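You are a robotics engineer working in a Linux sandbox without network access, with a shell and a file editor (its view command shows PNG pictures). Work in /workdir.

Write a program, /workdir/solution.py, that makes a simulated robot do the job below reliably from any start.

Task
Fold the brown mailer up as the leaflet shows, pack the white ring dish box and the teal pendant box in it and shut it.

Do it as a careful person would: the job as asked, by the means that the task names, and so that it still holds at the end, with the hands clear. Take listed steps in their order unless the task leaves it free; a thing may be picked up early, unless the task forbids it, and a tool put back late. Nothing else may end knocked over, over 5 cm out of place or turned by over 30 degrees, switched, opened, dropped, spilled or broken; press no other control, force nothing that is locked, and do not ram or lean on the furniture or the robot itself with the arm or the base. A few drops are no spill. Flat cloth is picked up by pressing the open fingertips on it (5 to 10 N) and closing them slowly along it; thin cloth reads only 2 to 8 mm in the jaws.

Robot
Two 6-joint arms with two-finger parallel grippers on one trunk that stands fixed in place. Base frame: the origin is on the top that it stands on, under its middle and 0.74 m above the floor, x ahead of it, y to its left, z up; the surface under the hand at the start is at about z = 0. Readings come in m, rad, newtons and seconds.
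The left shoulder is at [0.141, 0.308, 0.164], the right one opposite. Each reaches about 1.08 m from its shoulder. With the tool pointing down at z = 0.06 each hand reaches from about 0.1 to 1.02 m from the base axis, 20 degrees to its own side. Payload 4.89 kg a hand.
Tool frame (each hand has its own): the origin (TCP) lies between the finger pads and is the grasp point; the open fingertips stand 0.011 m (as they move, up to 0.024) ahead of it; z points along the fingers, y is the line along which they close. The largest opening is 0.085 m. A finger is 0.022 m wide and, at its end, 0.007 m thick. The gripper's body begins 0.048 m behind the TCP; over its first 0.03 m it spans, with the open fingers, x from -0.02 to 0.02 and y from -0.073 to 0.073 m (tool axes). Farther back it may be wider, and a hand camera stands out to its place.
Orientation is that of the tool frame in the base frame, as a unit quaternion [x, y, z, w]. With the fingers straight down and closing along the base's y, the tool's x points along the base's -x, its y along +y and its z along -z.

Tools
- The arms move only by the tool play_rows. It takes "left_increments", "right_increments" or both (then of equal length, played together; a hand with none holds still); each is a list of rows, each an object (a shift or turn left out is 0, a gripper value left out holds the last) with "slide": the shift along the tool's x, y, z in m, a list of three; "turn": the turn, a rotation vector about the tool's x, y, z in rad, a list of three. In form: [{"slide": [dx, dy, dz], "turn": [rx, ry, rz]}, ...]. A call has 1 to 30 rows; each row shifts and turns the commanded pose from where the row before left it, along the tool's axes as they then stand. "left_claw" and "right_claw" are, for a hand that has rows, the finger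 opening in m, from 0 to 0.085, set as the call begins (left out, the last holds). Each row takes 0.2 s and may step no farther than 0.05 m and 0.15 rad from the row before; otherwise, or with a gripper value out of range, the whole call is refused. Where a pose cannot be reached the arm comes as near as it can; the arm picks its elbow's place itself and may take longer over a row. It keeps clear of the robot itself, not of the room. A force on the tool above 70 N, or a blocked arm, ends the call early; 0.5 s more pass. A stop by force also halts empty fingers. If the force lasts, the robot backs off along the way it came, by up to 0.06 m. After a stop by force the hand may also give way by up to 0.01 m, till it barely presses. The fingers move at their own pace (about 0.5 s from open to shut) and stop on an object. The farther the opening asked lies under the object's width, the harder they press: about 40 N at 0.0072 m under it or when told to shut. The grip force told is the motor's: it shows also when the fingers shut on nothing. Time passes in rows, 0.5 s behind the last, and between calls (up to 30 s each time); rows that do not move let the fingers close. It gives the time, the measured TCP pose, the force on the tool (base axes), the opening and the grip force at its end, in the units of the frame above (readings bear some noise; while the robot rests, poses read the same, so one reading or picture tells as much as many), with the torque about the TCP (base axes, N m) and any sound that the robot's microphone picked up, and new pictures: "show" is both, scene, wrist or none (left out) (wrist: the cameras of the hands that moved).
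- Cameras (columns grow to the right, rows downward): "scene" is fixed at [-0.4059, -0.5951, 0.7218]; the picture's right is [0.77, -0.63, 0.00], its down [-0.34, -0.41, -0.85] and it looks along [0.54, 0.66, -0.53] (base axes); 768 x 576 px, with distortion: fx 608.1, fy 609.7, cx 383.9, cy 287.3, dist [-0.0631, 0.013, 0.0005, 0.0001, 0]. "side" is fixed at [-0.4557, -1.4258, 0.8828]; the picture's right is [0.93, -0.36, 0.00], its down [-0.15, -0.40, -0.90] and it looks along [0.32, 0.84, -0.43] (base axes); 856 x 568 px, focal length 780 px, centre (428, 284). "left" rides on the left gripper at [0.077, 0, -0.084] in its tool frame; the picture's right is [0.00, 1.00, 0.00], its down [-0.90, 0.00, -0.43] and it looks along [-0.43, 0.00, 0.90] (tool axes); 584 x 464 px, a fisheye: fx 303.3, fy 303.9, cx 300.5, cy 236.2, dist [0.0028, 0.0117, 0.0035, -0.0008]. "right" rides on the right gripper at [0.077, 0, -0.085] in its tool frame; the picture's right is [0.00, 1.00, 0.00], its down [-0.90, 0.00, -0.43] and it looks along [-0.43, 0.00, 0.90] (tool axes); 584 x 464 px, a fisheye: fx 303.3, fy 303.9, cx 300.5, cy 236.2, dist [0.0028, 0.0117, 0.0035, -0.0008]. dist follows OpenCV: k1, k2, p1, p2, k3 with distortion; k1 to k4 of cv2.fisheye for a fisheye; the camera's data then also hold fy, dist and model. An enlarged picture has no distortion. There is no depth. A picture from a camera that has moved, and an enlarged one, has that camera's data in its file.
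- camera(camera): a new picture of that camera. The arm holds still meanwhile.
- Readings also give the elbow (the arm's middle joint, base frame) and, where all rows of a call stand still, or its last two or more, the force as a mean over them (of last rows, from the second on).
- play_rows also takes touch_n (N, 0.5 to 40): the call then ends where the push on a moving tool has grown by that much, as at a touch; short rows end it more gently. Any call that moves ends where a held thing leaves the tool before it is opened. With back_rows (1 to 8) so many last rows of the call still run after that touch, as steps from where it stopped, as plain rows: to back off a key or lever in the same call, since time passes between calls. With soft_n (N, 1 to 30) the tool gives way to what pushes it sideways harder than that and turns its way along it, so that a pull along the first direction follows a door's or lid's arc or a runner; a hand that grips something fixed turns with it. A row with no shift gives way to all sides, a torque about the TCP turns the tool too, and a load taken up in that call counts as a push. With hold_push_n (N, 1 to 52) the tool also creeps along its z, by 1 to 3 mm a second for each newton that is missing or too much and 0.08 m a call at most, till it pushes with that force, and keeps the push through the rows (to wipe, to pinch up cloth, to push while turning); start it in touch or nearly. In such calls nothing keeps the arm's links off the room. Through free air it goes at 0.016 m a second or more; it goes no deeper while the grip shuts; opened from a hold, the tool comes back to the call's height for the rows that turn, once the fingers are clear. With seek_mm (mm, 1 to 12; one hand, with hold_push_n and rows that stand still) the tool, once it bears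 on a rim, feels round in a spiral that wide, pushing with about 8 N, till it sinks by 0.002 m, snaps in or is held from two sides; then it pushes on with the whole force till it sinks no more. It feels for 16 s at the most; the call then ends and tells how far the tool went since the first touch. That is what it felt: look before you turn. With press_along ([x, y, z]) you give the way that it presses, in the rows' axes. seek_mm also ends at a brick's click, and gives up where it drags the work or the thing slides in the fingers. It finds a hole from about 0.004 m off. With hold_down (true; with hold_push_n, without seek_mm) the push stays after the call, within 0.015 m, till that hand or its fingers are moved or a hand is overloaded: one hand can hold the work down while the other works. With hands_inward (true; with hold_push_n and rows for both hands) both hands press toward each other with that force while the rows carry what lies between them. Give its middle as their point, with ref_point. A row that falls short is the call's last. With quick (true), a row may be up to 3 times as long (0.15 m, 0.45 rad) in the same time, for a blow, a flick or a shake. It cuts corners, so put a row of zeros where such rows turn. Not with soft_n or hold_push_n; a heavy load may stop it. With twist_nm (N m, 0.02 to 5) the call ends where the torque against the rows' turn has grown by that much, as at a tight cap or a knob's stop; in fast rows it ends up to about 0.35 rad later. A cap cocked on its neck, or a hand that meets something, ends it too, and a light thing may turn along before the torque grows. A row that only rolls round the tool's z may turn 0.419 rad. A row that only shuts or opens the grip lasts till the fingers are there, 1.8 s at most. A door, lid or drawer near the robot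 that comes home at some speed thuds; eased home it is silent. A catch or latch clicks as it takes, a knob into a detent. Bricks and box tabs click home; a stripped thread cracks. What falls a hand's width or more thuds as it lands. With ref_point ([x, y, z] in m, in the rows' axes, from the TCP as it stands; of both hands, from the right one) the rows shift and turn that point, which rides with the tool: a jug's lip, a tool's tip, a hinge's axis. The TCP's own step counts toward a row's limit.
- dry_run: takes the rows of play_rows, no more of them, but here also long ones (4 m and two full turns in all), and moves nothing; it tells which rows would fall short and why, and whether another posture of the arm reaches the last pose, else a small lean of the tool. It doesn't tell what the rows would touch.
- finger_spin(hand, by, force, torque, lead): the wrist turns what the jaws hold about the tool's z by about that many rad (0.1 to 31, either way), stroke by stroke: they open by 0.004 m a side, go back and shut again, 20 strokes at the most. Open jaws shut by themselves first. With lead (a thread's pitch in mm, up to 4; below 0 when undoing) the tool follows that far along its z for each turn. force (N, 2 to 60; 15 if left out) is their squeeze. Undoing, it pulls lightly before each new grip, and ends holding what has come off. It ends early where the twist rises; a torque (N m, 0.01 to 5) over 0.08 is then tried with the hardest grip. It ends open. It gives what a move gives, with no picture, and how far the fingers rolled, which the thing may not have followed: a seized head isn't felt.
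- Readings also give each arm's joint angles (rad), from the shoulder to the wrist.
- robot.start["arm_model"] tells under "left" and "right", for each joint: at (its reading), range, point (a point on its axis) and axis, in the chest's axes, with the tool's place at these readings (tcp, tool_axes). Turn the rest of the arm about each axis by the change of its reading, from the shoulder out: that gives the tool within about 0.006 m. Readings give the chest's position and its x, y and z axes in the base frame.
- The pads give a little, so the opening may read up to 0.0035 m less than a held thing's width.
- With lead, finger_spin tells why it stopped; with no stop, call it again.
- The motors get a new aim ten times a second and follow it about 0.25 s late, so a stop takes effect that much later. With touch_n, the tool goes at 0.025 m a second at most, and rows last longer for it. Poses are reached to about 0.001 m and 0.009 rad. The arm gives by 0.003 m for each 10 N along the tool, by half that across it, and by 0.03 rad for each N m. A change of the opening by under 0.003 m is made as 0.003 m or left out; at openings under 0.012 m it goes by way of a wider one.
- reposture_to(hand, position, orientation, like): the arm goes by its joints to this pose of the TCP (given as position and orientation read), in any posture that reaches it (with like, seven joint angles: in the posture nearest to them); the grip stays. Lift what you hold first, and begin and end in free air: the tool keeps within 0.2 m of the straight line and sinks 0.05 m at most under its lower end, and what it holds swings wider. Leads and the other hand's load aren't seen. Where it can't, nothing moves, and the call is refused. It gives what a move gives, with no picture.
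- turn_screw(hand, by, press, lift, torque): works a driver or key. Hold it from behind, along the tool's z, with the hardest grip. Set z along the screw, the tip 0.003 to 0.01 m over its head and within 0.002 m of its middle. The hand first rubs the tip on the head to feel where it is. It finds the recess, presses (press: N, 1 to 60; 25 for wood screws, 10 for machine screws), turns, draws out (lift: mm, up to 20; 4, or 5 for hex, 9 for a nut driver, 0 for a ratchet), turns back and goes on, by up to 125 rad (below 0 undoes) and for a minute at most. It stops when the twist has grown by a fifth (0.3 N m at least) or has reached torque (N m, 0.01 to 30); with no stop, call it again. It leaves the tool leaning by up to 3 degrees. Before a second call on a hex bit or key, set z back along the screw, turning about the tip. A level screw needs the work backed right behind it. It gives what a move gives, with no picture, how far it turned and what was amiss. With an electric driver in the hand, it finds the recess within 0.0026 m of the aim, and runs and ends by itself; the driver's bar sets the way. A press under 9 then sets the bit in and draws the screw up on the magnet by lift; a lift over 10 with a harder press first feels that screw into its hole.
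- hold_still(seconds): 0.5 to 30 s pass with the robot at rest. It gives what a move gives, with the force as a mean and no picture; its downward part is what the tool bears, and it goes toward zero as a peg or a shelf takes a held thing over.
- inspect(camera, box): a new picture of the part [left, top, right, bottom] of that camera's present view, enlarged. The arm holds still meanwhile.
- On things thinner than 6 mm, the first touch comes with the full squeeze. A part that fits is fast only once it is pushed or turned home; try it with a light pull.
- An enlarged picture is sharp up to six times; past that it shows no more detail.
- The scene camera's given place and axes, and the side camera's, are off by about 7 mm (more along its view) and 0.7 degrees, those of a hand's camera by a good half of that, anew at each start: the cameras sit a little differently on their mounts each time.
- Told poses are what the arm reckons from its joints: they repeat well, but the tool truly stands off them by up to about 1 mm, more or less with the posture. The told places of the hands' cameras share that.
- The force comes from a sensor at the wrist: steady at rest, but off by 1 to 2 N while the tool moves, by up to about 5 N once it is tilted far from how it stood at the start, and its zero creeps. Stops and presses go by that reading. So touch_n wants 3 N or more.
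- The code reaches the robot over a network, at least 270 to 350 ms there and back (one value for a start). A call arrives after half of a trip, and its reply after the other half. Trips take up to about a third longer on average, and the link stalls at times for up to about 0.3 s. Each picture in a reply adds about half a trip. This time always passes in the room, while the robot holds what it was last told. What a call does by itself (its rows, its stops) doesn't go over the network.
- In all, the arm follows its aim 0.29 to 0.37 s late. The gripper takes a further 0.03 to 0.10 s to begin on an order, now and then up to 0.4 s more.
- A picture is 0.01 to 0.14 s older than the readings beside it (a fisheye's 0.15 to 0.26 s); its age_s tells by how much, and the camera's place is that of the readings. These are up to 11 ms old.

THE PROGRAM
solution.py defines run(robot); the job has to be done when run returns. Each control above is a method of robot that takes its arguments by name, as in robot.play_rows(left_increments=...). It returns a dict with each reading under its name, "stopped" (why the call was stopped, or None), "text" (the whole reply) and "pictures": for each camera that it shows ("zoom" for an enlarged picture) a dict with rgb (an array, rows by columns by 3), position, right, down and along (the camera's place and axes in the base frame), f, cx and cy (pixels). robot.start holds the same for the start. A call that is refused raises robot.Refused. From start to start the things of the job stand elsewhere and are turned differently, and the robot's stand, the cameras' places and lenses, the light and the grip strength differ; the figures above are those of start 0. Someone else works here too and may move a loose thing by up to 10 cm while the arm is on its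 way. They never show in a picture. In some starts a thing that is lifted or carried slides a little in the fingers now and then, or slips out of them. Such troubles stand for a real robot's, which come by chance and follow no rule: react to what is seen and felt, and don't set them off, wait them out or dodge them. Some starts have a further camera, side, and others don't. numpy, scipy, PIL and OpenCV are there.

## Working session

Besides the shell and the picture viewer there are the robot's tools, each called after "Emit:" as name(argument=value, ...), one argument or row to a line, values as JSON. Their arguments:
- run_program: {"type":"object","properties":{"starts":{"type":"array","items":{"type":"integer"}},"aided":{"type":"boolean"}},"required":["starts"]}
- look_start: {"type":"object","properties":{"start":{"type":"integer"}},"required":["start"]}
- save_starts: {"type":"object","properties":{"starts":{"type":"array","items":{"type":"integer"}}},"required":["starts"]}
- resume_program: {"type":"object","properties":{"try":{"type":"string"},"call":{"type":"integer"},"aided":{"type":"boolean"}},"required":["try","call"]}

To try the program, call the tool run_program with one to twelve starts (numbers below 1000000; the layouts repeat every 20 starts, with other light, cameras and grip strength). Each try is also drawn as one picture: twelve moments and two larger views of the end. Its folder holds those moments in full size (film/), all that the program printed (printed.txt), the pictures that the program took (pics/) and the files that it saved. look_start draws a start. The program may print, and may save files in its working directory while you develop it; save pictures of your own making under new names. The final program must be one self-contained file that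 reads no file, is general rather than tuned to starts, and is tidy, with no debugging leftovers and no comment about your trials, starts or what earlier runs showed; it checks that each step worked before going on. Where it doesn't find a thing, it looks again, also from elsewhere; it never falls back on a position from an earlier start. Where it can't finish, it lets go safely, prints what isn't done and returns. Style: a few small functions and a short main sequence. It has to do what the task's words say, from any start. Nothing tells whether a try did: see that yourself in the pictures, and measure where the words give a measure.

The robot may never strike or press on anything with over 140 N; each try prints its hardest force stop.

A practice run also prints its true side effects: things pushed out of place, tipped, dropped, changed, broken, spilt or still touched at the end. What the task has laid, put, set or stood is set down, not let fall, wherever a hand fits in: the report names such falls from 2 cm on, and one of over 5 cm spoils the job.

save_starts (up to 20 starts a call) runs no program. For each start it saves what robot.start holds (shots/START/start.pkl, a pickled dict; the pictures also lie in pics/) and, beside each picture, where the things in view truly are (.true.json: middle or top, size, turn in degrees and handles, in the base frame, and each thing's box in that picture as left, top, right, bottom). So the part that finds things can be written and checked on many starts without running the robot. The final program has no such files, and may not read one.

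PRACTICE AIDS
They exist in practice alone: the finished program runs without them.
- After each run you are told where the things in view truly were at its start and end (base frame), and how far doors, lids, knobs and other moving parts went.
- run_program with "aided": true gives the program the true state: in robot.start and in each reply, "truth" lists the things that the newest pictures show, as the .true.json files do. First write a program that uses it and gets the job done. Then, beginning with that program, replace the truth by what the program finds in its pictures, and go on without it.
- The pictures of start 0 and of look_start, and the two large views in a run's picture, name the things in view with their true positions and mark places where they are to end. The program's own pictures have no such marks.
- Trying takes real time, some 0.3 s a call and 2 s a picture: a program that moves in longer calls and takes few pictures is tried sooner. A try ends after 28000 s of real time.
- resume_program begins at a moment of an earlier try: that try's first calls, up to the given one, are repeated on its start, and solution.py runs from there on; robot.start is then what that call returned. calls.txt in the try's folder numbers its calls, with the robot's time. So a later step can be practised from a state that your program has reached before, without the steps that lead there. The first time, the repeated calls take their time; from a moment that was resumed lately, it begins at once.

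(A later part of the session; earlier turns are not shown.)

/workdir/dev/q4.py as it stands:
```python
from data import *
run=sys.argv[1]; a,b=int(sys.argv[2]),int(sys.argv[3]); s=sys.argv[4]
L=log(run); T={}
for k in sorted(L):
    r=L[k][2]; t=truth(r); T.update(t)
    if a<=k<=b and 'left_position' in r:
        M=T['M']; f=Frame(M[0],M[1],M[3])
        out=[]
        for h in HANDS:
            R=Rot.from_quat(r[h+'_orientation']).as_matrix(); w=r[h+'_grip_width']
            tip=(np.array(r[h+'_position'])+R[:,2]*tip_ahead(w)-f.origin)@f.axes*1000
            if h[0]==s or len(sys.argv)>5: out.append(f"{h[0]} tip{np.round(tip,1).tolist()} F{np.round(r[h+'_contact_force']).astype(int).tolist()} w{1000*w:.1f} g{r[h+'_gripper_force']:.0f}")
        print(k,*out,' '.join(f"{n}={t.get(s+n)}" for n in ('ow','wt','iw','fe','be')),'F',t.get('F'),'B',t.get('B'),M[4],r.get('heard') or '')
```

```bash
cd /workdir/dev && export OMP_NUM_THREADS=1; grep -E "seat_tabs" ../runs/048_start66/notes.txt | cut -d' ' -f1 | tr '\n' ' '; echo;  a=$(grep -m1 seat_tabs ../runs/048_start66/notes.txt | cut -d' ' -f1 | tr -d '#'); python3 q4.py 048_start66 $((a)) $((a+9)) l | sed 's/fe=.*be=[0-9.]*//'; a=$(grep seat_tabs ../runs/048_start66/notes.txt | tail -1| cut -d' ' -f1 | tr -d '#');  python3 q4.py 048_start66 $((a-7)) $((a+2)) r | sed 's/fe=.*be=[0-9.]*//'
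```

```text
#152 #153 #154 #155 #156 #157 #189 #190 #191 #192 #193 #194 
152 l tip[-78.5, -5.0, 15.1] F[0, -7, 3] w23.6 g5 ow=89.0 wt=91.1 iw=72.4  F 84.7 B 84.7 0 
153 l tip[-85.0, -5.2, 20.2] F[0, -8, -11] w9.1 g28 ow=89.9 wt=69.4 iw=110.6  F 84.2 B 84.5 1 
154 l tip[-85.8, -5.1, 16.5] F[-6, -1, 28] w9.1 g28 ow=89.9 wt=70.6 iw=109.5  F 84.2 B 84.5 0 
155 l tip[-85.9, -5.0, 15.0] F[-8, 1, 38] w9.1 g28 ow=89.8 wt=82.4 iw=98.0  F 84.6 B 84.9 0 click, click
156 l tip[-85.8, -4.9, 14.5] F[-7, 2, 37] w9.1 g28 ow=89.8 wt=85.8 iw=94.6  F 87.3 B 87.3 0 
157 l tip[-85.8, -4.8, 14.5] F[-4, -1, 0] w9.1 g27 ow=89.7 wt=86.3 iw=94.2  F 87.4 B 87.4 0 
158 l tip[-87.0, -5.2, 79.0] F[0, 0, -1] w30.4 g0 ow=89.5 wt=85.1 iw=94.2  F 87.6 B 87.5 0 
159 l tip[-84.5, -4.7, 75.3] F[0, 0, 0] w0.0 g32 ow=89.5 wt=88.7 iw=90.6  F 87.9 B 87.8 0 
160 l tip[-166.2, 61.7, 215.3] F[0, 0, 0] w0.0 g32 ow=None wt=None iw=90.6 None F 87.9 B 87.8 0 
187 r tip[69.4, -6.4, 28.2] F[1, 0, 3] w40.1 g1 ow=90.3 wt=99.4 iw=38.0  F 88.5 B None 0 
188 r tip[75.1, -6.4, 15.4] F[1, 1, 2] w31.2 g1 ow=90.2 wt=99.2 iw=56.9  F 88.5 B None 0 
189 r tip[77.6, -5.7, 15.1] F[0, 4, 6] w25.3 g12 ow=89.1 wt=96.2 iw=65.3  F 88.5 B None 0 
190 r tip[84.7, -5.1, 21.9] F[0, 0, -4] w9.1 g22 ow=89.9 wt=70.7 iw=109.4  F None B None 2 
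191 r tip[84.7, -6.3, 16.2] F[-5, -5, 28] w9.1 g22 ow=90.1 wt=80.3 iw=100.1  F None B None 0 click, click
192 r tip[84.7, -5.8, 13.7] F[-3, -6, 38] w9.1 g44 ow=90.0 wt=81.5 iw=98.9  F 88.7 B None 0 
193 r tip[84.7, -5.6, 13.4] F[-4, -5, 34] w9.1 g44 ow=90.0 wt=81.8 iw=98.6  F 88.8 B None 0 
194 r tip[84.6, -5.7, 13.4] F[0, -1, 3] w9.1 g44 ow=89.9 wt=81.9 iw=98.5  F 88.8 B None 0 
195 r tip[84.2, -4.8, 78.4] F[0, -1, 0] w30.0 g0 ow=89.6 wt=82.0 iw=97.3  F None B None 0 
196 r tip[82.1, -5.1, 74.4] F[0, 0, 0] w0.0 g34 ow=89.6 wt=92.7 iw=86.6  F None B None 0 
```

```bash
cd /workdir && ./mk
```

```text
(no output)
```

Emit:
run_program(
  starts=[80,81,85,90,96,98,99,86,88,93],
  aided=true,
)

```text
start 80: the program ran to its end; ended at 248 s after 99 calls; force stops 0; side effects: parcel left inner is still touched; picture: runs/049_start80/film.png
truly, at the start (base frame, m): brown mailer middle [0.001, 0.211, 0.002], turned -82.0 degrees; white ring dish box middle [0.228, -0.122, 0.01], turned 6.0 degrees; brown mailer inside top [0.005, 0.211, 0.003], turned -82.0 degrees; teal pendant box middle [0.301, -0.309, 0.009], turned -127.0 degrees; mailer leaflet middle [0.381, 0.18, 0.133], turned -90.0 degrees
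truly, at the end (base frame, m): brown mailer middle [0.02, 0.16, 0.018], turned -108.0 degrees; white ring dish box middle [0.423, -0.267, 0.01], turned 90.0 degrees; brown mailer inside top [0.024, 0.159, 0.018], turned -108.0 degrees; teal pendant box middle [0.339, -0.389, 0.009], turned -90.0 degrees; brown mailer tuck flap middle [0.241, 0.086, 0.022], turned to 41.9 degrees (shut 90.0, open 0.0); brown mailer lid middle [0.174, 0.108, 0.003], turned to -0.4 degrees (shut 90.0, open 0.0); brown mailer left lid wing middle [0.206, 0.203, 0.004], turned to 1.1 degrees (shut 90.0, open 0.0); brown mailer back wall middle [0.097, 0.134, 0.002], turned to 18.9 degrees (shut 90.0, open 0.0); brown mailer right lid wing middle [0.143, 0.014, 0.003], turned to 0.4 degrees (shut 90.0, open 0.0); mailer leaflet middle [0.381, 0.18, 0.133], turned -90.0 degrees; brown mailer left back ear middle [0.129, 0.237, 0.003], turned to 1.2 degrees (shut 90.0, open 0.0); brown mailer right back ear middle [0.061, 0.032, 0.002], turned to -0.4 degrees (shut 90.0, open 0.0); brown mailer left outer wall middle [0.058, 0.273, 0.018], turned to -0.1 degrees (shut 90.0, open 0.0); brown mailer front wall middle [-0.041, 0.18, 0.062], turned to 45.1 degrees (shut 90.0, open 0.0); brown mailer right outer wall middle [-0.018, 0.047, 0.018], turned to 0.2 degrees (shut 90.0, open 0.0); brown mailer left wall top middle [0.069, 0.306, 0.018], turned to -0.1 degrees (shut 90.0, open 0.0)
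truly, parts that move: brown mailer tuck flap turns from 90 (shut) to 0 (open) degrees: -0 at the start, -0 to 82.9 on the way, 41.9 at the end; brown mailer right lid wing turns from 90 (shut) to 0 (open) degrees: 0 at the start, 0 to 0.4 on the way, 0.4 at the end; brown mailer lid turns from 90 (shut) to 0 (open) degrees: -0 at the start, -0.4 to 6.7 on the way, -0.4 at the end; brown mailer right back ear turns from 90 (shut) to 0 (open) degrees: 0 at the start, -14.3 to 0.3 on the way, -0.4 at the end; brown mailer back wall turns from 90 (shut) to 0 (open) degrees: -0 at the start, -0 to 53.2 on the way, 18.9 at the end; brown mailer left lid wing turns from 90 (shut) to 0 (open) degrees: 0 at the start, 0 to 1.2 on the way, 1.1 at the end; brown mailer right outer wall turns from 90 (shut) to 0 (open) degrees: -0 at the start, -0 to 0.6 on the way, 0.2 at the end; brown mailer right wall top turns from 90 (shut) to 0 (open) degrees: 0 at the start, 0 to 0 on the way, 0 at the end
Stopped: Failed('left hand out of reach, approached as far as the arm can: row 1 (row 1: . Not done: bring_; fold_w; fold_s; fold_w; pack_b; shut_m.

start 81: the program ran to its end; ended at 771 s after 298 calls; force stops 0; side effects: none; picture: runs/049_start81/film.png
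truly, at the start (base frame, m): brown mailer middle [0.107, 0.17, 0.002], turned -126.0 degrees; white ring dish box middle [0.221, -0.137, 0.01], turned -73.0 degrees; brown mailer inside top [0.111, 0.168, 0.003], turned -126.0 degrees; teal pendant box middle [0.042, -0.185, 0.009], turned 106.0 degrees; mailer leaflet middle [0.462, 0.022, 0.133], turned -95.0 degrees; brown mailer left inner wall middle [0.218, 0.322, 0.002], turned to 0.0 degrees (shut 90.0, open 0.0); brown mailer tuck flap middle [0.304, 0.027, 0.002], turned to -0.0 degrees (shut 90.0, open 0.0); brown mailer left wall top middle [0.198, 0.295, 0.002], turned to 0.0 degrees (shut 90.0, open 0.0)
truly, at the end (base frame, m): brown mailer middle [0.225, -0.005, 0.002], turned -87.0 degrees; white ring dish box middle [0.223, -0.006, 0.013], turned 93.0 degrees; brown mailer inside top [0.229, -0.005, 0.003], turned -87.0 degrees; teal pendant box middle [0.225, -0.005, 0.032], turned 4.0 degrees; brown mailer left wall top middle [0.22, 0.08, 0.064], turned to 88.7 degrees (shut 90.0, open 0.0); brown mailer right wall top middle [0.23, -0.09, 0.064], turned to 89.1 degrees (shut 90.0, open 0.0); brown mailer lid middle [0.225, -0.005, 0.061], turned to 91.5 degrees (shut 90.0, open 0.0); brown mailer left lid wing middle [0.222, 0.068, 0.039], turned to 101.0 degrees (shut 90.0, open 0.0); brown mailer left inner wall middle [0.22, 0.076, 0.033], turned to 90.6 degrees (shut 90.0, open 0.0); brown mailer left outer wall middle [0.22, 0.083, 0.033], turned to 89.6 degrees (shut 90.0, open 0.0); brown mailer left front ear middle [0.19, 0.078, 0.031], turned to 89.5 degrees (shut 90.0, open 0.0); brown mailer left back ear middle [0.249, 0.082, 0.031], turned to 89.5 degrees (shut 90.0,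 open 0.0); brown mailer right lid wing middle [0.231, -0.077, 0.039], turned to 101.1 degrees (shut 90.0, open 0.0); brown mailer right back ear middle [0.259, -0.088, 0.031], turned to 89.5 degrees (shut 90.0, open 0.0); brown mailer right outer wall middle [0.23, -0.093, 0.033], turned to 89.6 degrees (shut 90.0, open 0.0); brown mailer right inner wall middle [0.23, -0.086, 0.033], turned to 90.3 degrees (shut 90.0, open 0.0)
truly, parts that move: brown mailer left inner wall turns from 90 (shut) to 0 (open) degrees: 0 at the start, 0 to 109.9 on the way, 90.6 at the end; brown mailer tuck flap turns from 90 (shut) to 0 (open) degrees: -0 at the start, -9.1 to 108.9 on the way, 88.1 at the end; brown mailer left wall top turns from 90 (shut) to 0 (open) degrees: 0 at the start, 0 to 93.2 on the way, 88.7 at the end; brown mailer left lid wing turns from 90 (shut) to 0 (open) degrees: 0 at the start, 0 to 172 on the way, 101 at the end; brown mailer left back ear turns from 90 (shut) to 0 (open) degrees: 0 at the start, -14.1 to 153.1 on the way, 89.5 at the end; brown mailer lid turns from 90 (shut) to 0 (open) degrees: -0 at the start, -8.7 to 91.5 on the way, 91.5 at the end; brown mailer back wall turns from 90 (shut) to 0 (open) degrees: -0 at the start, -0.1 to 142.9 on the way, 91 at the end; brown mailer left outer wall turns from 90 (shut) to 0 (open) degrees: -0 at the start, -15.1 to 90.4 on the way, 89.6 at the end

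start 85: the program ran to its end; ended at 781 s after 303 calls; force stops 1, the hardest at 70 N; side effects: none; picture: runs/049_start85/film.png
truly, at the start (base frame, m): brown mailer middle [0.113, 0.191, 0.002], turned -111.0 degrees; white ring dish box middle [0.218, -0.168, 0.01], turned -153.0 degrees; brown mailer inside top [0.117, 0.19, 0.003], turned -111.0 degrees; teal pendant box middle [0.179, -0.281, 0.009], turned -60.0 degrees; mailer leaflet middle [0.508, 0.22, 0.133], turned -99.0 degrees
truly, at the end (base frame, m): brown mailer middle [0.223, -0.002, 0.002], turned -89.0 degrees; white ring dish box middle [0.223, -0.003, 0.013], turned 91.0 degrees; brown mailer inside top [0.227, -0.001, 0.003], turned -89.0 degrees; teal pendant box middle [0.224, -0.003, 0.032], turned 91.0 degrees; brown mailer left wall top middle [0.221, 0.084, 0.064], turned to 90.7 degrees (shut 90.0, open 0.0); brown mailer right wall top middle [0.225, -0.087, 0.064], turned to 89.1 degrees (shut 90.0, open 0.0); brown mailer lid middle [0.224, -0.002, 0.061], turned to 91.5 degrees (shut 90.0, open 0.0); brown mailer left lid wing middle [0.223, 0.071, 0.039], turned to 100.4 degrees (shut 90.0, open 0.0); brown mailer left outer wall middle [0.221, 0.087, 0.033], turned to 89.6 degrees (shut 90.0, open 0.0); brown mailer left inner wall middle [0.222, 0.08, 0.033], turned to 88.7 degrees (shut 90.0, open 0.0); brown mailer left front ear middle [0.192, 0.083, 0.031], turned to 89.5 degrees (shut 90.0, open 0.0); brown mailer left back ear middle [0.25, 0.084, 0.031], turned to 89.5 degrees (shut 90.0, open 0.0); brown mailer right lid wing middle [0.226, -0.074, 0.039], turned to 100.9 degrees (shut 90.0, open 0.0); brown mailer right back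 ear middle [0.254, -0.086, 0.031], turned to 89.5 degrees (shut 90.0, open 0.0); brown mailer right outer wall middle [0.225, -0.09, 0.033], turned to 89.6 degrees (shut 90.0, open 0.0); brown mailer right inner wall middle [0.225, -0.083, 0.033], turned to 90.3 degrees (shut 90.0, open 0.0)
truly, parts that move: brown mailer lid turns from 90 (shut) to 0 (open) degrees: -0 at the start, -8.7 to 91.5 on the way, 91.5 at the end; brown mailer tuck flap turns from 90 (shut) to 0 (open) degrees: -0 at the start, -9.9 to 107.9 on the way, 88.1 at the end; brown mailer left lid wing turns from 90 (shut) to 0 (open) degrees: 0 at the start, 0 to 172 on the way, 100.4 at the end; brown mailer back wall turns from 90 (shut) to 0 (open) degrees: -0 at the start, -0.1 to 144.2 on the way, 91 at the end; brown mailer right lid wing turns from 90 (shut) to 0 (open) degrees: 0 at the start, 0 to 172 on the way, 100.9 at the end; brown mailer left back ear turns from 90 (shut) to 0 (open) degrees: 0 at the start, -18.2 to 153.1 on the way, 89.5 at the end; brown mailer right back ear turns from 90 (shut) to 0 (open) degrees: 0 at the start, -18.2 to 155.9 on the way, 89.5 at the end; brown mailer left outer wall turns from 90 (shut) to 0 (open) degrees: -0 at the start, -16.7 to 90.4 on the way, 89.6 at the end

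start 90: the program ran to its end; ended at 734 s after 296 calls; force stops 0; side effects: none; picture: runs/049_start90/film.png
truly, at the start (base frame, m): brown mailer middle [0.255, -0.167, 0.002], turned 125.0 degrees; white ring dish box middle [0.219, 0.303, 0.01], turned -162.0 degrees; brown mailer inside top [0.252, -0.169, 0.003], turned 125.0 degrees; teal pendant box middle [0.053, 0.253, 0.009], turned -48.0 degrees; brown mailer left front ear middle [0.384, -0.209, 0.002], turned to -0.0 degrees (shut 90.0, open 0.0); brown mailer left inner wall middle [0.361, -0.321, 0.002], turned to 0.0 degrees (shut 90.0, open 0.0); brown mailer left wall top middle [0.342, -0.293, 0.002], turned to 0.0 degrees (shut 90.0, open 0.0); brown mailer left outer wall middle [0.323, -0.265, 0.002], turned to -0.0 degrees (shut 90.0, open 0.0); brown mailer front wall middle [0.324, -0.12, 0.002], turned to 0.0 degrees (shut 90.0, open 0.0)
truly, at the end (base frame, m): brown mailer middle [0.224, 0.005, 0.002], turned -92.0 degrees; white ring dish box middle [0.22, 0.006, 0.013], turned -91.0 degrees; brown mailer inside top [0.228, 0.005, 0.003], turned -92.0 degrees; teal pendant box middle [0.224, 0.005, 0.032], turned 88.0 degrees; brown mailer right wall top middle [0.22, -0.08, 0.064], turned to 88.0 degrees (shut 90.0, open 0.0); brown mailer left wall top middle [0.227, 0.09, 0.064], turned to 89.2 degrees (shut 90.0, open 0.0); brown mailer lid middle [0.224, 0.005, 0.061], turned to 91.5 degrees (shut 90.0, open 0.0); brown mailer right lid wing middle [0.222, -0.068, 0.039], turned to 100.5 degrees (shut 90.0, open 0.0); brown mailer right inner wall middle [0.221, -0.077, 0.033], turned to 91.4 degrees (shut 90.0, open 0.0); brown mailer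 right outer wall middle [0.22, -0.084, 0.033], turned to 89.6 degrees (shut 90.0, open 0.0); brown mailer right front ear middle [0.191, -0.079, 0.031], turned to 89.5 degrees (shut 90.0, open 0.0); brown mailer right back ear middle [0.249, -0.081, 0.031], turned to 89.5 degrees (shut 90.0, open 0.0); brown mailer left lid wing middle [0.228, 0.077, 0.039], turned to 100.9 degrees (shut 90.0, open 0.0); brown mailer left back ear middle [0.256, 0.089, 0.031], turned to 89.5 degrees (shut 90.0, open 0.0); brown mailer left outer wall middle [0.227, 0.093, 0.033], turned to 89.6 degrees (shut 90.0, open 0.0); brown mailer left inner wall middle [0.227, 0.086, 0.033], turned to 90.1 degrees (shut 90.0, open 0.0)
truly, parts that move: brown mailer left front ear turns from 90 (shut) to 0 (open) degrees: -0 at the start, -8.5 to 156.8 on the way, 89.5 at the end; brown mailer left inner wall turns from 90 (shut) to 0 (open) degrees: 0 at the start, -0.6 to 109.9 on the way, 90.1 at the end; brown mailer left wall top turns from 90 (shut) to 0 (open) degrees: 0 at the start, 0 to 99.3 on the way, 89.2 at the end; brown mailer left outer wall turns from 90 (shut) to 0 (open) degrees: -0 at the start, -0.3 to 90.4 on the way, 89.6 at the end; brown mailer front wall turns from 90 (shut) to 0 (open) degrees: 0 at the start, 0 to 140.5 on the way, 89.3 at the end; brown mailer right front ear turns from 90 (shut) to 0 (open) degrees: -0 at the start, -8.5 to 154.7 on the way, 89.5 at the end; brown mailer right inner wall turns from 90 (shut) to 0 (open) degrees: 0 at the start, 0 to 110.3 on the way, 91.4 at the end; brown mailer right wall top turns from 90 (shut) to 0 (open) degrees: 0 at the start, 0 to 94.2 on the way, 88 at the end

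start 96: the program ran to its end; ended at 741 s after 284 calls; force stops 0; side effects: none; picture: runs/049_start96/film.png
truly, at the start (base frame, m): brown mailer middle [0.116, 0.208, 0.002], turned -75.0 degrees; white ring dish box middle [0.358, -0.023, 0.01], turned 103.0 degrees; brown mailer inside top [0.12, 0.209, 0.003], turned -75.0 degrees; teal pendant box middle [0.153, -0.145, 0.009], turned -168.0 degrees; mailer leaflet middle [0.507, 0.288, 0.133], turned -86.0 degrees; brown mailer right lid wing middle [0.302, 0.155, 0.002], turned to 0.0 degrees (shut 90.0, open 0.0); brown mailer right back ear middle [0.224, 0.125, 0.002], turned to 0.0 degrees (shut 90.0, open 0.0); brown mailer tuck flap middle [0.352, 0.271, 0.002], turned to -0.0 degrees (shut 90.0, open 0.0); brown mailer lid middle [0.276, 0.251, 0.002], turned to -0.0 degrees (shut 90.0, open 0.0); brown mailer right inner wall middle [0.165, 0.026, 0.002], turned to 0.0 degrees (shut 90.0, open 0.0); brown mailer right wall top middle [0.157, 0.059, 0.002], turned to 0.0 degrees (shut 90.0, open 0.0); brown mailer right outer wall middle [0.148, 0.092, 0.002], turned to -0.0 degrees (shut 90.0, open 0.0); brown mailer back wall middle [0.197, 0.229, 0.002], turned to -0.0 degrees (shut 90.0, open 0.0); brown mailer left lid wing middle [0.25, 0.347, 0.002], turned to 0.0 degrees (shut 90.0, open 0.0)
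truly, at the end (base frame, m): brown mailer middle [0.222, -0.003, 0.002], turned -89.0 degrees; white ring dish box middle [0.221, -0.004, 0.013], turned 91.0 degrees; brown mailer inside top [0.226, -0.003, 0.003], turned -89.0 degrees; teal pendant box middle [0.222, -0.005, 0.032], turned -179.0 degrees; brown mailer left wall top middle [0.22, 0.082, 0.064], turned to 88.1 degrees (shut 90.0, open 0.0); brown mailer right wall top middle [0.224, -0.089, 0.064], turned to 89.4 degrees (shut 90.0, open 0.0); brown mailer lid middle [0.223, -0.003, 0.061], turned to 91.5 degrees (shut 90.0, open 0.0); brown mailer left lid wing middle [0.222, 0.069, 0.039], turned to 101.2 degrees (shut 90.0, open 0.0); brown mailer left inner wall middle [0.22, 0.078, 0.033], turned to 91.2 degrees (shut 90.0, open 0.0); brown mailer left outer wall middle [0.22, 0.085, 0.033], turned to 89.6 degrees (shut 90.0, open 0.0); brown mailer left front ear middle [0.191, 0.081, 0.031], turned to 89.5 degrees (shut 90.0, open 0.0); brown mailer left back ear middle [0.249, 0.082, 0.031], turned to 89.5 degrees (shut 90.0, open 0.0); brown mailer right lid wing middle [0.225, -0.076, 0.039], turned to 100.7 degrees (shut 90.0, open 0.0); brown mailer right back ear middle [0.253, -0.088, 0.031], turned to 89.5 degrees (shut 90.0, open 0.0); brown mailer right outer wall middle [0.224, -0.092, 0.033], turned to 89.6 degrees (shut 90.0, open 0.0); brown mailer right inner wall middle [0.224, -0.085, 0.033], turned to 89.9 degrees (shut 90.0, open 0.0)
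truly, parts that move: brown mailer right lid wing turns from 90 (shut) to 0 (open) degrees: 0 at the start, 0 to 172 on the way, 100.7 at the end; brown mailer right back ear turns from 90 (shut) to 0 (open) degrees: 0 at the start, -16.5 to 158.4 on the way, 89.5 at the end; brown mailer tuck flap turns from 90 (shut) to 0 (open) degrees: -0 at the start, -9.5 to 107.2 on the way, 88.1 at the end; brown mailer lid turns from 90 (shut) to 0 (open) degrees: -0 at the start, -8.8 to 91.5 on the way, 91.5 at the end; brown mailer right inner wall turns from 90 (shut) to 0 (open) degrees: 0 at the start, 0 to 110.2 on the way, 89.9 at the end; brown mailer right wall top turns from 90 (shut) to 0 (open) degrees: 0 at the start, 0 to 99.2 on the way, 89.4 at the end; brown mailer right outer wall turns from 90 (shut) to 0 (open) degrees: -0 at the start, -0 to 90.4 on the way, 89.6 at the end; brown mailer back wall turns from 90 (shut) to 0 (open) degrees: -0 at the start, -0.1 to 143.6 on the way, 91 at the end

start 98: the program ran to its end; ended at 830 s after 309 calls; force stops 0; side effects: none; picture: runs/049_start98/film.png
truly, at the start (base frame, m): brown mailer middle [0.039, 0.185, 0.002], turned -73.0 degrees; white ring dish box middle [0.287, -0.287, 0.01], turned -153.0 degrees; brown mailer inside top [0.043, 0.186, 0.003], turned -73.0 degrees; teal pendant box middle [0.277, -0.028, 0.009], turned -46.0 degrees; mailer leaflet middle [0.502, 0.249, 0.133], turned -77.0 degrees; brown mailer right lid wing middle [0.227, 0.138, 0.002], turned to 0.0 degrees (shut 90.0, open 0.0); brown mailer tuck flap middle [0.273, 0.256, 0.002], turned to -0.0 degrees (shut 90.0, open 0.0)
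truly, at the end (base frame, m): brown mailer middle [0.224, -0.003, 0.002], turned -88.0 degrees; white ring dish box middle [0.221, -0.004, 0.013], turned 92.0 degrees; brown mailer inside top [0.228, -0.003, 0.003], turned -88.0 degrees; teal pendant box middle [0.223, -0.003, 0.032], turned 92.0 degrees; brown mailer left wall top middle [0.221, 0.082, 0.064], turned to 89.3 degrees (shut 90.0, open 0.0); brown mailer right wall top middle [0.227, -0.089, 0.064], turned to 90.8 degrees (shut 90.0, open 0.0); brown mailer lid middle [0.225, -0.003, 0.061], turned to 91.5 degrees (shut 90.0, open 0.0); brown mailer left lid wing middle [0.223, 0.069, 0.039], turned to 101.0 degrees (shut 90.0, open 0.0); brown mailer left inner wall middle [0.221, 0.078, 0.033], turned to 90.0 degrees (shut 90.0, open 0.0); brown mailer left outer wall middle [0.22, 0.085, 0.033], turned to 89.6 degrees (shut 90.0, open 0.0); brown mailer left front ear middle [0.191, 0.08, 0.031], turned to 89.4 degrees (shut 90.0, open 0.0); brown mailer left back ear middle [0.249, 0.083, 0.031], turned to 89.5 degrees (shut 90.0, open 0.0); brown mailer right lid wing middle [0.228, -0.076, 0.039], turned to 100.6 degrees (shut 90.0, open 0.0); brown mailer right back ear middle [0.256, -0.087, 0.031], turned to 89.5 degrees (shut 90.0, open 0.0); brown mailer right outer wall middle [0.228, -0.092, 0.033], turned to 89.6 degrees (shut 90.0, open 0.0); brown mailer right inner wall middle [0.227, -0.085, 0.033], turned to 88.5 degrees (shut 90.0, open 0.0)
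truly, parts that move: brown mailer right lid wing turns from 90 (shut) to 0 (open) degrees: 0 at the start, 0 to 172 on the way, 100.6 at the end; brown mailer tuck flap turns from 90 (shut) to 0 (open) degrees: -0 at the start, -9.8 to 107.1 on the way, 88.1 at the end; brown mailer lid turns from 90 (shut) to 0 (open) degrees: -0 at the start, -8.8 to 91.5 on the way, 91.5 at the end; brown mailer right back ear turns from 90 (shut) to 0 (open) degrees: 0 at the start, -18 to 157 on the way, 89.5 at the end; brown mailer back wall turns from 90 (shut) to 0 (open) degrees: -0 at the start, -0.2 to 144.1 on the way, 91 at the end; brown mailer left lid wing turns from 90 (shut) to 0 (open) degrees: 0 at the start, 0 to 172 on the way, 101 at the end; brown mailer right outer wall turns from 90 (shut) to 0 (open) degrees: -0 at the start, -0.1 to 90.4 on the way, 89.6 at the end; brown mailer right wall top turns from 90 (shut) to 0 (open) degrees: 0 at the start, 0 to 99.4 on the way, 90.8 at the end

start 99: the program ran to its end; ended at 769 s after 304 calls; force stops 0; side effects: none; picture: runs/049_start99/film.png
truly, at the start (base frame, m): brown mailer middle [0.109, 0.189, 0.002], turned -107.0 degrees; white ring dish box middle [0.34, -0.127, 0.01], turned -95.0 degrees; brown mailer inside top [0.113, 0.188, 0.003], turned -107.0 degrees; teal pendant box middle [0.284, -0.259, 0.009], turned 1.0 degrees; mailer leaflet middle [0.52, 0.223, 0.133], turned -77.0 degrees; brown mailer tuck flap middle [0.342, 0.118, 0.002], turned to -0.0 degrees (shut 90.0, open 0.0)
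truly, at the end (base frame, m): brown mailer middle [0.229, -0.001, 0.002], turned -92.0 degrees; white ring dish box middle [0.229, 0.001, 0.013], turned -92.0 degrees; brown mailer inside top [0.233, -0.001, 0.003], turned -92.0 degrees; teal pendant box middle [0.229, -0.002, 0.032], turned -1.0 degrees; brown mailer left wall top middle [0.231, 0.084, 0.064], turned to 87.9 degrees (shut 90.0, open 0.0); brown mailer right wall top middle [0.226, -0.086, 0.063], turned to 91.1 degrees (shut 90.0, open 0.0); brown mailer lid middle [0.229, -0.001, 0.061], turned to 91.5 degrees (shut 90.0, open 0.0); brown mailer left lid wing middle [0.233, 0.075, 0.039], turned to 93.3 degrees (shut 90.0, open 0.0); brown mailer left inner wall middle [0.231, 0.08, 0.033], turned to 91.4 degrees (shut 90.0, open 0.0); brown mailer left outer wall middle [0.232, 0.087, 0.033], turned to 89.6 degrees (shut 90.0, open 0.0); brown mailer left front ear middle [0.202, 0.085, 0.031], turned to 89.5 degrees (shut 90.0, open 0.0); brown mailer left back ear middle [0.26, 0.083, 0.031], turned to 89.5 degrees (shut 90.0, open 0.0); brown mailer right lid wing middle [0.228, -0.074, 0.039], turned to 100.9 degrees (shut 90.0, open 0.0); brown mailer right back ear middle [0.255, -0.087, 0.031], turned to 89.5 degrees (shut 90.0, open 0.0); brown mailer right outer wall middle [0.226, -0.09, 0.033], turned to 89.6 degrees (shut 90.0, open 0.0); brown mailer right inner wall middle [0.227, -0.082, 0.033], turned to 88.2 degrees (shut 90.0, open 0.0)
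truly, parts that move: brown mailer tuck flap turns from 90 (shut) to 0 (open) degrees: -0 at the start, -9.5 to 108.2 on the way, 88.1 at the end; brown mailer lid turns from 90 (shut) to 0 (open) degrees: -0 at the start, -8.8 to 91.5 on the way, 91.5 at the end; brown mailer left lid wing turns from 90 (shut) to 0 (open) degrees: 0 at the start, 0 to 162.2 on the way, 93.3 at the end; brown mailer back wall turns from 90 (shut) to 0 (open) degrees: -0 at the start, -0.1 to 142.5 on the way, 91 at the end; brown mailer right lid wing turns from 90 (shut) to 0 (open) degrees: 0 at the start, 0 to 172 on the way, 100.9 at the end; brown mailer left back ear turns from 90 (shut) to 0 (open) degrees: 0 at the start, -13.3 to 151.6 on the way, 89.5 at the end; brown mailer right back ear turns from 90 (shut) to 0 (open) degrees: 0 at the start, -13.3 to 158.8 on the way, 89.5 at the end; brown mailer left outer wall turns from 90 (shut) to 0 (open) degrees: -0 at the start, -17.8 to 90.4 on the way, 89.6 at the end

start 86: the program ran to its end; ended at 730 s after 289 calls; force stops 0; side effects: none; picture: runs/049_start86/film.png
truly, at the start (base frame, m): brown mailer middle [0.042, 0.173, 0.002], turned -101.0 degrees; white ring dish box middle [0.327, -0.124, 0.01], turned 128.0 degrees; brown mailer inside top [0.046, 0.173, 0.003], turned -101.0 degrees; teal pendant box middle [0.064, -0.136, 0.009], turned 58.0 degrees; mailer leaflet middle [0.484, 0.227, 0.133], turned -96.0 degrees; brown mailer tuck flap middle [0.281, 0.126, 0.002], turned to -0.0 degrees (shut 90.0, open 0.0); brown mailer lid middle [0.204, 0.141, 0.002], turned to -0.0 degrees (shut 90.0, open 0.0); brown mailer right lid wing middle [0.185, 0.043, 0.002],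 turned to 0.0 degrees (shut 90.0, open 0.0); brown mailer left lid wing middle [0.224, 0.239, 0.002], turned to 0.0 degrees (shut 90.0, open 0.0); brown mailer back wall middle [0.124, 0.157, 0.002], turned to -0.0 degrees (shut 90.0, open 0.0)
truly, at the end (base frame, m): brown mailer middle [0.225, -0.003, 0.002], turned -88.0 degrees; white ring dish box middle [0.222, 0.0, 0.013], turned 92.0 degrees; brown mailer inside top [0.229, -0.003, 0.003], turned -88.0 degrees; teal pendant box middle [0.224, -0.002, 0.032], turned 93.0 degrees; brown mailer left wall top middle [0.221, 0.082, 0.064], turned to 89.6 degrees (shut 90.0, open 0.0); brown mailer right wall top middle [0.228, -0.088, 0.063], turned to 91.5 degrees (shut 90.0, open 0.0); brown mailer lid middle [0.225, -0.003, 0.061], turned to 91.5 degrees (shut 90.0, open 0.0); brown mailer left lid wing middle [0.223, 0.07, 0.039], turned to 101.0 degrees (shut 90.0, open 0.0); brown mailer left inner wall middle [0.221, 0.079, 0.033], turned to 89.7 degrees (shut 90.0, open 0.0); brown mailer left outer wall middle [0.221, 0.086, 0.033], turned to 89.6 degrees (shut 90.0, open 0.0); brown mailer left front ear middle [0.191, 0.081, 0.031], turned to 89.5 degrees (shut 90.0, open 0.0); brown mailer right lid wing middle [0.229, -0.075, 0.039], turned to 100.7 degrees (shut 90.0, open 0.0); brown mailer right back ear middle [0.257, -0.087, 0.031], turned to 89.5 degrees (shut 90.0, open 0.0); brown mailer right outer wall middle [0.228, -0.091, 0.033], turned to 89.6 degrees (shut 90.0, open 0.0); brown mailer right inner wall middle [0.228, -0.084, 0.033], turned to 87.9 degrees (shut 90.0, open 0.0); brown mailer right front ear middle [0.198, -0.089, 0.031], turned to 89.5 degrees (shut 90.0, open 0.0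)
truly, parts that move: brown mailer tuck flap turns from 90 (shut) to 0 (open) degrees: -0 at the start, -9.3 to 106.6 on the way, 88.1 at the end; brown mailer lid turns from 90 (shut) to 0 (open) degrees: -0 at the start, -8.7 to 91.5 on the way, 91.5 at the end; brown mailer right lid wing turns from 90 (shut) to 0 (open) degrees: 0 at the start, 0 to 172 on the way, 100.7 at the end; brown mailer left lid wing turns from 90 (shut) to 0 (open) degrees: 0 at the start, 0 to 172 on the way, 101 at the end; brown mailer back wall turns from 90 (shut) to 0 (open) degrees: -0 at the start, -0 to 143.6 on the way, 91.1 at the end; brown mailer left back ear turns from 90 (shut) to 0 (open) degrees: 0 at the start, -16.6 to 152.9 on the way, 89.5 at the end; brown mailer right back ear turns from 90 (shut) to 0 (open) degrees: 0 at the start, -16.6 to 159.5 on the way, 89.5 at the end; brown mailer right outer wall turns from 90 (shut) to 0 (open) degrees: -0 at the start, -0.6 to 90.4 on the way, 89.6 at the end

start 88: the program ran to its end; ended at 739 s after 289 calls; force stops 0; side effects: none; picture: runs/049_start88/film.png
truly, at the start (base frame, m): brown mailer middle [0.242, -0.167, 0.002], turned 91.0 degrees; white ring dish box middle [0.1, 0.116, 0.01], turned 164.0 degrees; brown mailer inside top [0.238, -0.167, 0.003], turned 91.0 degrees; teal pendant box middle [0.237, 0.143, 0.009], turned -63.0 degrees; brown mailer right front ear middle [0.323, -0.058, 0.002], turned to -0.0 degrees (shut 90.0, open 0.0); brown mailer right inner wall middle [0.24, 0.021, 0.002], turned to 0.0 degrees (shut 90.0, open 0.0); brown mailer right wall top middle [0.24, -0.013, 0.002], turned to 0.0 degrees (shut 90.0, open 0.0); brown mailer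 left front ear middle [0.325, -0.274, 0.002], turned to -0.0 degrees (shut 90.0, open 0.0); brown mailer right outer wall middle [0.241, -0.047, 0.002], turned to -0.0 degrees (shut 90.0, open 0.0); brown mailer front wall middle [0.325, -0.166, 0.002], turned to 0.0 degrees (shut 90.0, open 0.0)
truly, at the end (base frame, m): brown mailer middle [0.225, 0.006, 0.002], turned -93.0 degrees; white ring dish box middle [0.22, 0.006, 0.013], turned 88.0 degrees; brown mailer inside top [0.229, 0.006, 0.003], turned -93.0 degrees; teal pendant box middle [0.223, 0.008, 0.032], turned -93.0 degrees; brown mailer right wall top middle [0.22, -0.079, 0.064], turned to 87.2 degrees (shut 90.0, open 0.0); brown mailer left wall top middle [0.229, 0.091, 0.063], turned to 91.7 degrees (shut 90.0, open 0.0); brown mailer lid middle [0.225, 0.006, 0.061], turned to 91.5 degrees (shut 90.0, open 0.0); brown mailer right lid wing middle [0.222, -0.067, 0.039], turned to 100.7 degrees (shut 90.0, open 0.0); brown mailer right inner wall middle [0.22, -0.075, 0.033], turned to 92.1 degrees (shut 90.0, open 0.0); brown mailer right outer wall middle [0.22, -0.082, 0.033], turned to 89.6 degrees (shut 90.0, open 0.0); brown mailer right front ear middle [0.19, -0.077, 0.031], turned to 89.5 degrees (shut 90.0, open 0.0); brown mailer right back ear middle [0.249, -0.08, 0.031], turned to 89.5 degrees (shut 90.0, open 0.0); brown mailer left lid wing middle [0.23, 0.079, 0.039], turned to 101.1 degrees (shut 90.0, open 0.0); brown mailer left back ear middle [0.258, 0.09, 0.031], turned to 89.5 degrees (shut 90.0, open 0.0); brown mailer left outer wall middle [0.229, 0.095, 0.033], turned to 89.6 degrees (shut 90.0, open 0.0); brown mailer left inner wall middle [0.229, 0.087, 0.033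], turned to 87.7 degrees (shut 90.0, open 0.0)
truly, parts that move: brown mailer right front ear turns from 90 (shut) to 0 (open) degrees: -0 at the start, -11 to 155.7 on the way, 89.5 at the end; brown mailer right inner wall turns from 90 (shut) to 0 (open) degrees: 0 at the start, 0 to 110.1 on the way, 92.1 at the end; brown mailer right wall top turns from 90 (shut) to 0 (open) degrees: 0 at the start, 0 to 93.6 on the way, 87.2 at the end; brown mailer left front ear turns from 90 (shut) to 0 (open) degrees: -0 at the start, -7.4 to 155.9 on the way, 89.5 at the end; brown mailer right outer wall turns from 90 (shut) to 0 (open) degrees: -0 at the start, -17.3 to 90.4 on the way, 89.6 at the end; brown mailer front wall turns from 90 (shut) to 0 (open) degrees: 0 at the start, 0 to 139.9 on the way, 89.3 at the end; brown mailer right back ear turns from 90 (shut) to 0 (open) degrees: 0 at the start, -18.4 to 149.6 on the way, 89.5 at the end; brown mailer right lid wing turns from 90 (shut) to 0 (open) degrees: 0 at the start, 0 to 172 on the way, 100.7 at the end

start 93: the program ran to its end; ended at 766 s after 296 calls; force stops 0; side effects: none; picture: runs/049_start93/film.png
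truly, at the start (base frame, m): brown mailer middle [0.174, -0.248, 0.002], turned 63.0 degrees; white ring dish box middle [0.001, 0.235, 0.01], turned -6.0 degrees; brown mailer inside top [0.171, -0.246, 0.003], turned 63.0 degrees; teal pendant box middle [0.287, 0.221, 0.009], turned 100.0 degrees; brown mailer right inner wall middle [0.26, -0.081, 0.002], turned to 0.0 degrees (shut 90.0, open 0.0); brown mailer right wall top middle [0.244, -0.111, 0.002], turned to 0.0 degrees (shut 90.0, open 0.0); brown mailer right front ear middle [0.297, -0.189, 0.002], turned to -0.0 degrees (shut 90.0, open 0.0); brown mailer right outer wall middle [0.229, -0.142, 0.002], turned to -0.0 degrees (shut 90.0, open 0.0); brown mailer right back ear middle [0.15, -0.114, 0.002], turned to 0.0 degrees (shut 90.0, open 0.0); brown mailer left front ear middle [0.198, -0.381, 0.002], turned to -0.0 degrees (shut 90.0, open 0.0); brown mailer front wall middle [0.248, -0.286, 0.002], turned to 0.0 degrees (shut 90.0, open 0.0)
truly, at the end (base frame, m): brown mailer middle [0.224, 0.003, 0.002], turned -91.0 degrees; white ring dish box middle [0.221, 0.002, 0.013], turned 89.0 degrees; brown mailer inside top [0.228, 0.003, 0.003], turned -91.0 degrees; teal pendant box middle [0.224, 0.003, 0.032], turned 178.0 degrees; brown mailer right wall top middle [0.223, -0.082, 0.063], turned to 92.8 degrees (shut 90.0, open 0.0); brown mailer left wall top middle [0.226, 0.088, 0.064], turned to 90.9 degrees (shut 90.0, open 0.0); brown mailer lid middle [0.225, 0.003, 0.061], turned to 91.5 degrees (shut 90.0, open 0.0); brown mailer right lid wing middle [0.224, -0.069, 0.039], turned to 103.0 degrees (shut 90.0, open 0.0); brown mailer right outer wall middle [0.222, -0.086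, 0.033], turned to 89.6 degrees (shut 90.0, open 0.0); brown mailer right inner wall middle [0.223, -0.078, 0.033], turned to 86.5 degrees (shut 90.0, open 0.0); brown mailer right back ear middle [0.251, -0.083, 0.031], turned to 89.5 degrees (shut 90.0, open 0.0); brown mailer right front ear middle [0.193, -0.082, 0.031], turned to 89.5 degrees (shut 90.0, open 0.0); brown mailer left lid wing middle [0.227, 0.076, 0.039], turned to 101.0 degrees (shut 90.0, open 0.0); brown mailer left back ear middle [0.255, 0.087, 0.031], turned to 89.5 degrees (shut 90.0, open 0.0); brown mailer left outer wall middle [0.226, 0.091, 0.033], turned to 89.6 degrees (shut 90.0, open 0.0); brown mailer left inner wall middle [0.226, 0.084, 0.033], turned to 88.5 degrees (shut 90.0, open 0.0)
truly, parts that move: brown mailer right inner wall turns from 90 (shut) to 0 (open) degrees: 0 at the start, 0 to 109.9 on the way, 86.5 at the end; brown mailer right wall top turns from 90 (shut) to 0 (open) degrees: 0 at the start, 0 to 94.3 on the way, 92.8 at the end; brown mailer right front ear turns from 90 (shut) to 0 (open) degrees: -0 at the start, -8.3 to 154 on the way, 89.5 at the end; brown mailer right outer wall turns from 90 (shut) to 0 (open) degrees: -0 at the start, -18.4 to 90.4 on the way, 89.6 at the end; brown mailer right back ear turns from 90 (shut) to 0 (open) degrees: 0 at the start, -18.3 to 151.5 on the way, 89.5 at the end; brown mailer left front ear turns from 90 (shut) to 0 (open) degrees: -0 at the start, -8.3 to 154.1 on the way, 89.5 at the end; brown mailer front wall turns from 90 (shut) to 0 (open) degrees: 0 at the start, 0 to 140.3 on the way, 89.3 at the end; brown mailer right lid wing turns from 90 (shut) to 0 (open) degrees: 0 at the start, 0 to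 172 on the way, 103 at the end
```

```bash
cd /workdir; for s in 81 85 90 96 98 99 86 88 93; do echo "--- $s"; grep -E "False|match card|match .* 0\.[0-7]|FAILED|force on|out of reach" runs/049_start$s/notes.txt | cut -c1-210; done; tail -22 runs/049_start80/notes.txt | cut -c1-420
```

```text
--- 81
--- 85
#183 fold_sides:1192 t=496.3 L[0,0,0]w34.7 r[-1,0,5]w0.0 M=(0.217,-0.119,0.002,-90.0,0) stopped:stopped in row 6 (right hand): the force on the tool passed its limit at 70 N (the readings are from after the
--- 90
--- 96
--- 98
--- 99
--- 86
--- 88
--- 93
   match card 0.83
   LOOK pinch_flap:912 True [-0.6  1.3 -0.4]
#80 pinch_flap:915 t=202.1 L[0,-1,0]w0.0 R[0,0,1]w50.0 
#81 pinch_flap:916 t=203.8 L[-1,7,32]w0.0 r[0,0,1]w50.0 
#82 pinch_flap:917 t=205.0 L[-2,10,49]w0.0 r[0,0,1]w50.0 
#83 lift_edge:895 t=207.4 l[-2,10,49]w0.0 R[15,-11,3]w52.4 
#84 lift_edge:896 t=208.6 l[-2,10,48]w0.0 R[18,-10,2]w52.8 
#85 lift_edge:899 t=212.2 l[-2,10,48]w0.0 R[11,-8,10]w52.0 T=51.0
#86 lift_edge:901 t=213.8 l[-3,11,49]w0.0 R[0,0,0]w50.0 T=21.9
#87 pinch_flap:922 t=215.2 l[-2,10,48]w0.0 R[0,0,1]w50.0 
#88 pinch_flap:923 t=217.9 l[-2,10,49]w0.0 R[4,-2,2]w50.8 T=59.6
#89 pinch_flap:924 t=219.6 l[-3,10,49]w0.0 R[6,-5,2]w2.8 T=82.9
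#90 raise_lid:970 t=223.0 L[0,0,0]w0.0 r[1,0,1]w2.8 M=(-0.009,0.15,0.002,-118.0,0)
#91 raise_lid:973 t=224.5 l[0,0,0]w0.0 R[0,0,1]w2.8 M=(0.051,0.149,0.002,-118.0,0)
#92 raise_lid:974 t=226.3 L[-1,0,0]w0.0 r[0,0,0]w2.8 
#93 raise_lid:975 t=227.9 L[-1,5,20]w0.0 r[0,0,1]w2.8 
#94 raise_lid:976 t=231.3 l[2,4,20]w0.0 R[-4,-2,-4]w2.8 B=53.2 L=6.7 M=(0.051,0.148,0.002,-118.0,0) T=30.9
#95 raise_lid:977 t=232.7 L[0,0,0]w0.0 r[2,0,0]w3.2 B=40.8 M=(0.04,0.156,0.008,-118.0,6) T=38.1 rbe=-13.2
#96 raise_lid:979 t=242.8 L[0,0,0]w0.0 r[1,0,0]w3.2 M=(0.039,0.157,0.008,-118.0,6) left hand out of reach, approached as far as the arm can:row 30 (row 30: the arm would meet the other arm; short by 0.012 m and 0.017 rad)
#97 raise_lid:979 t=243.9 L[-1,0,0]w0.0 R[1,0,0]w3.2  left hand out of reach, approached as far as the arm can:row 1 (row 1: the arm would meet the other arm; short by 0.027 m and 0.052 rad)
FAILED Failed('left hand out of reach, approached as far as the arm can: row 1 (row 1: the arm would meet the other arm; short by 0.027 m and 0.052 rad)') ['bring_blank:999', 'raise_lid:979', 'rest:154', 'travel:147', 'move:124', 'go:119']
#98 let_go:1332 t=245.7 L[-1,0,0]w30.0 r[1,0,0]w3.2 
#99 let_go:1332 t=247.5 l[0,0,0]w30.0 R[0,0,0]w32.8 B=18.9 L=-0.4 M=(0.02,0.16,0.018,-108.0,18) T=41.9 rbe=-0.4 right hand out of reach, approached as far as the arm can:row 3 (row 3: the arm would meet the other arm; short by 0.035 m and 0.0 rad)
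```

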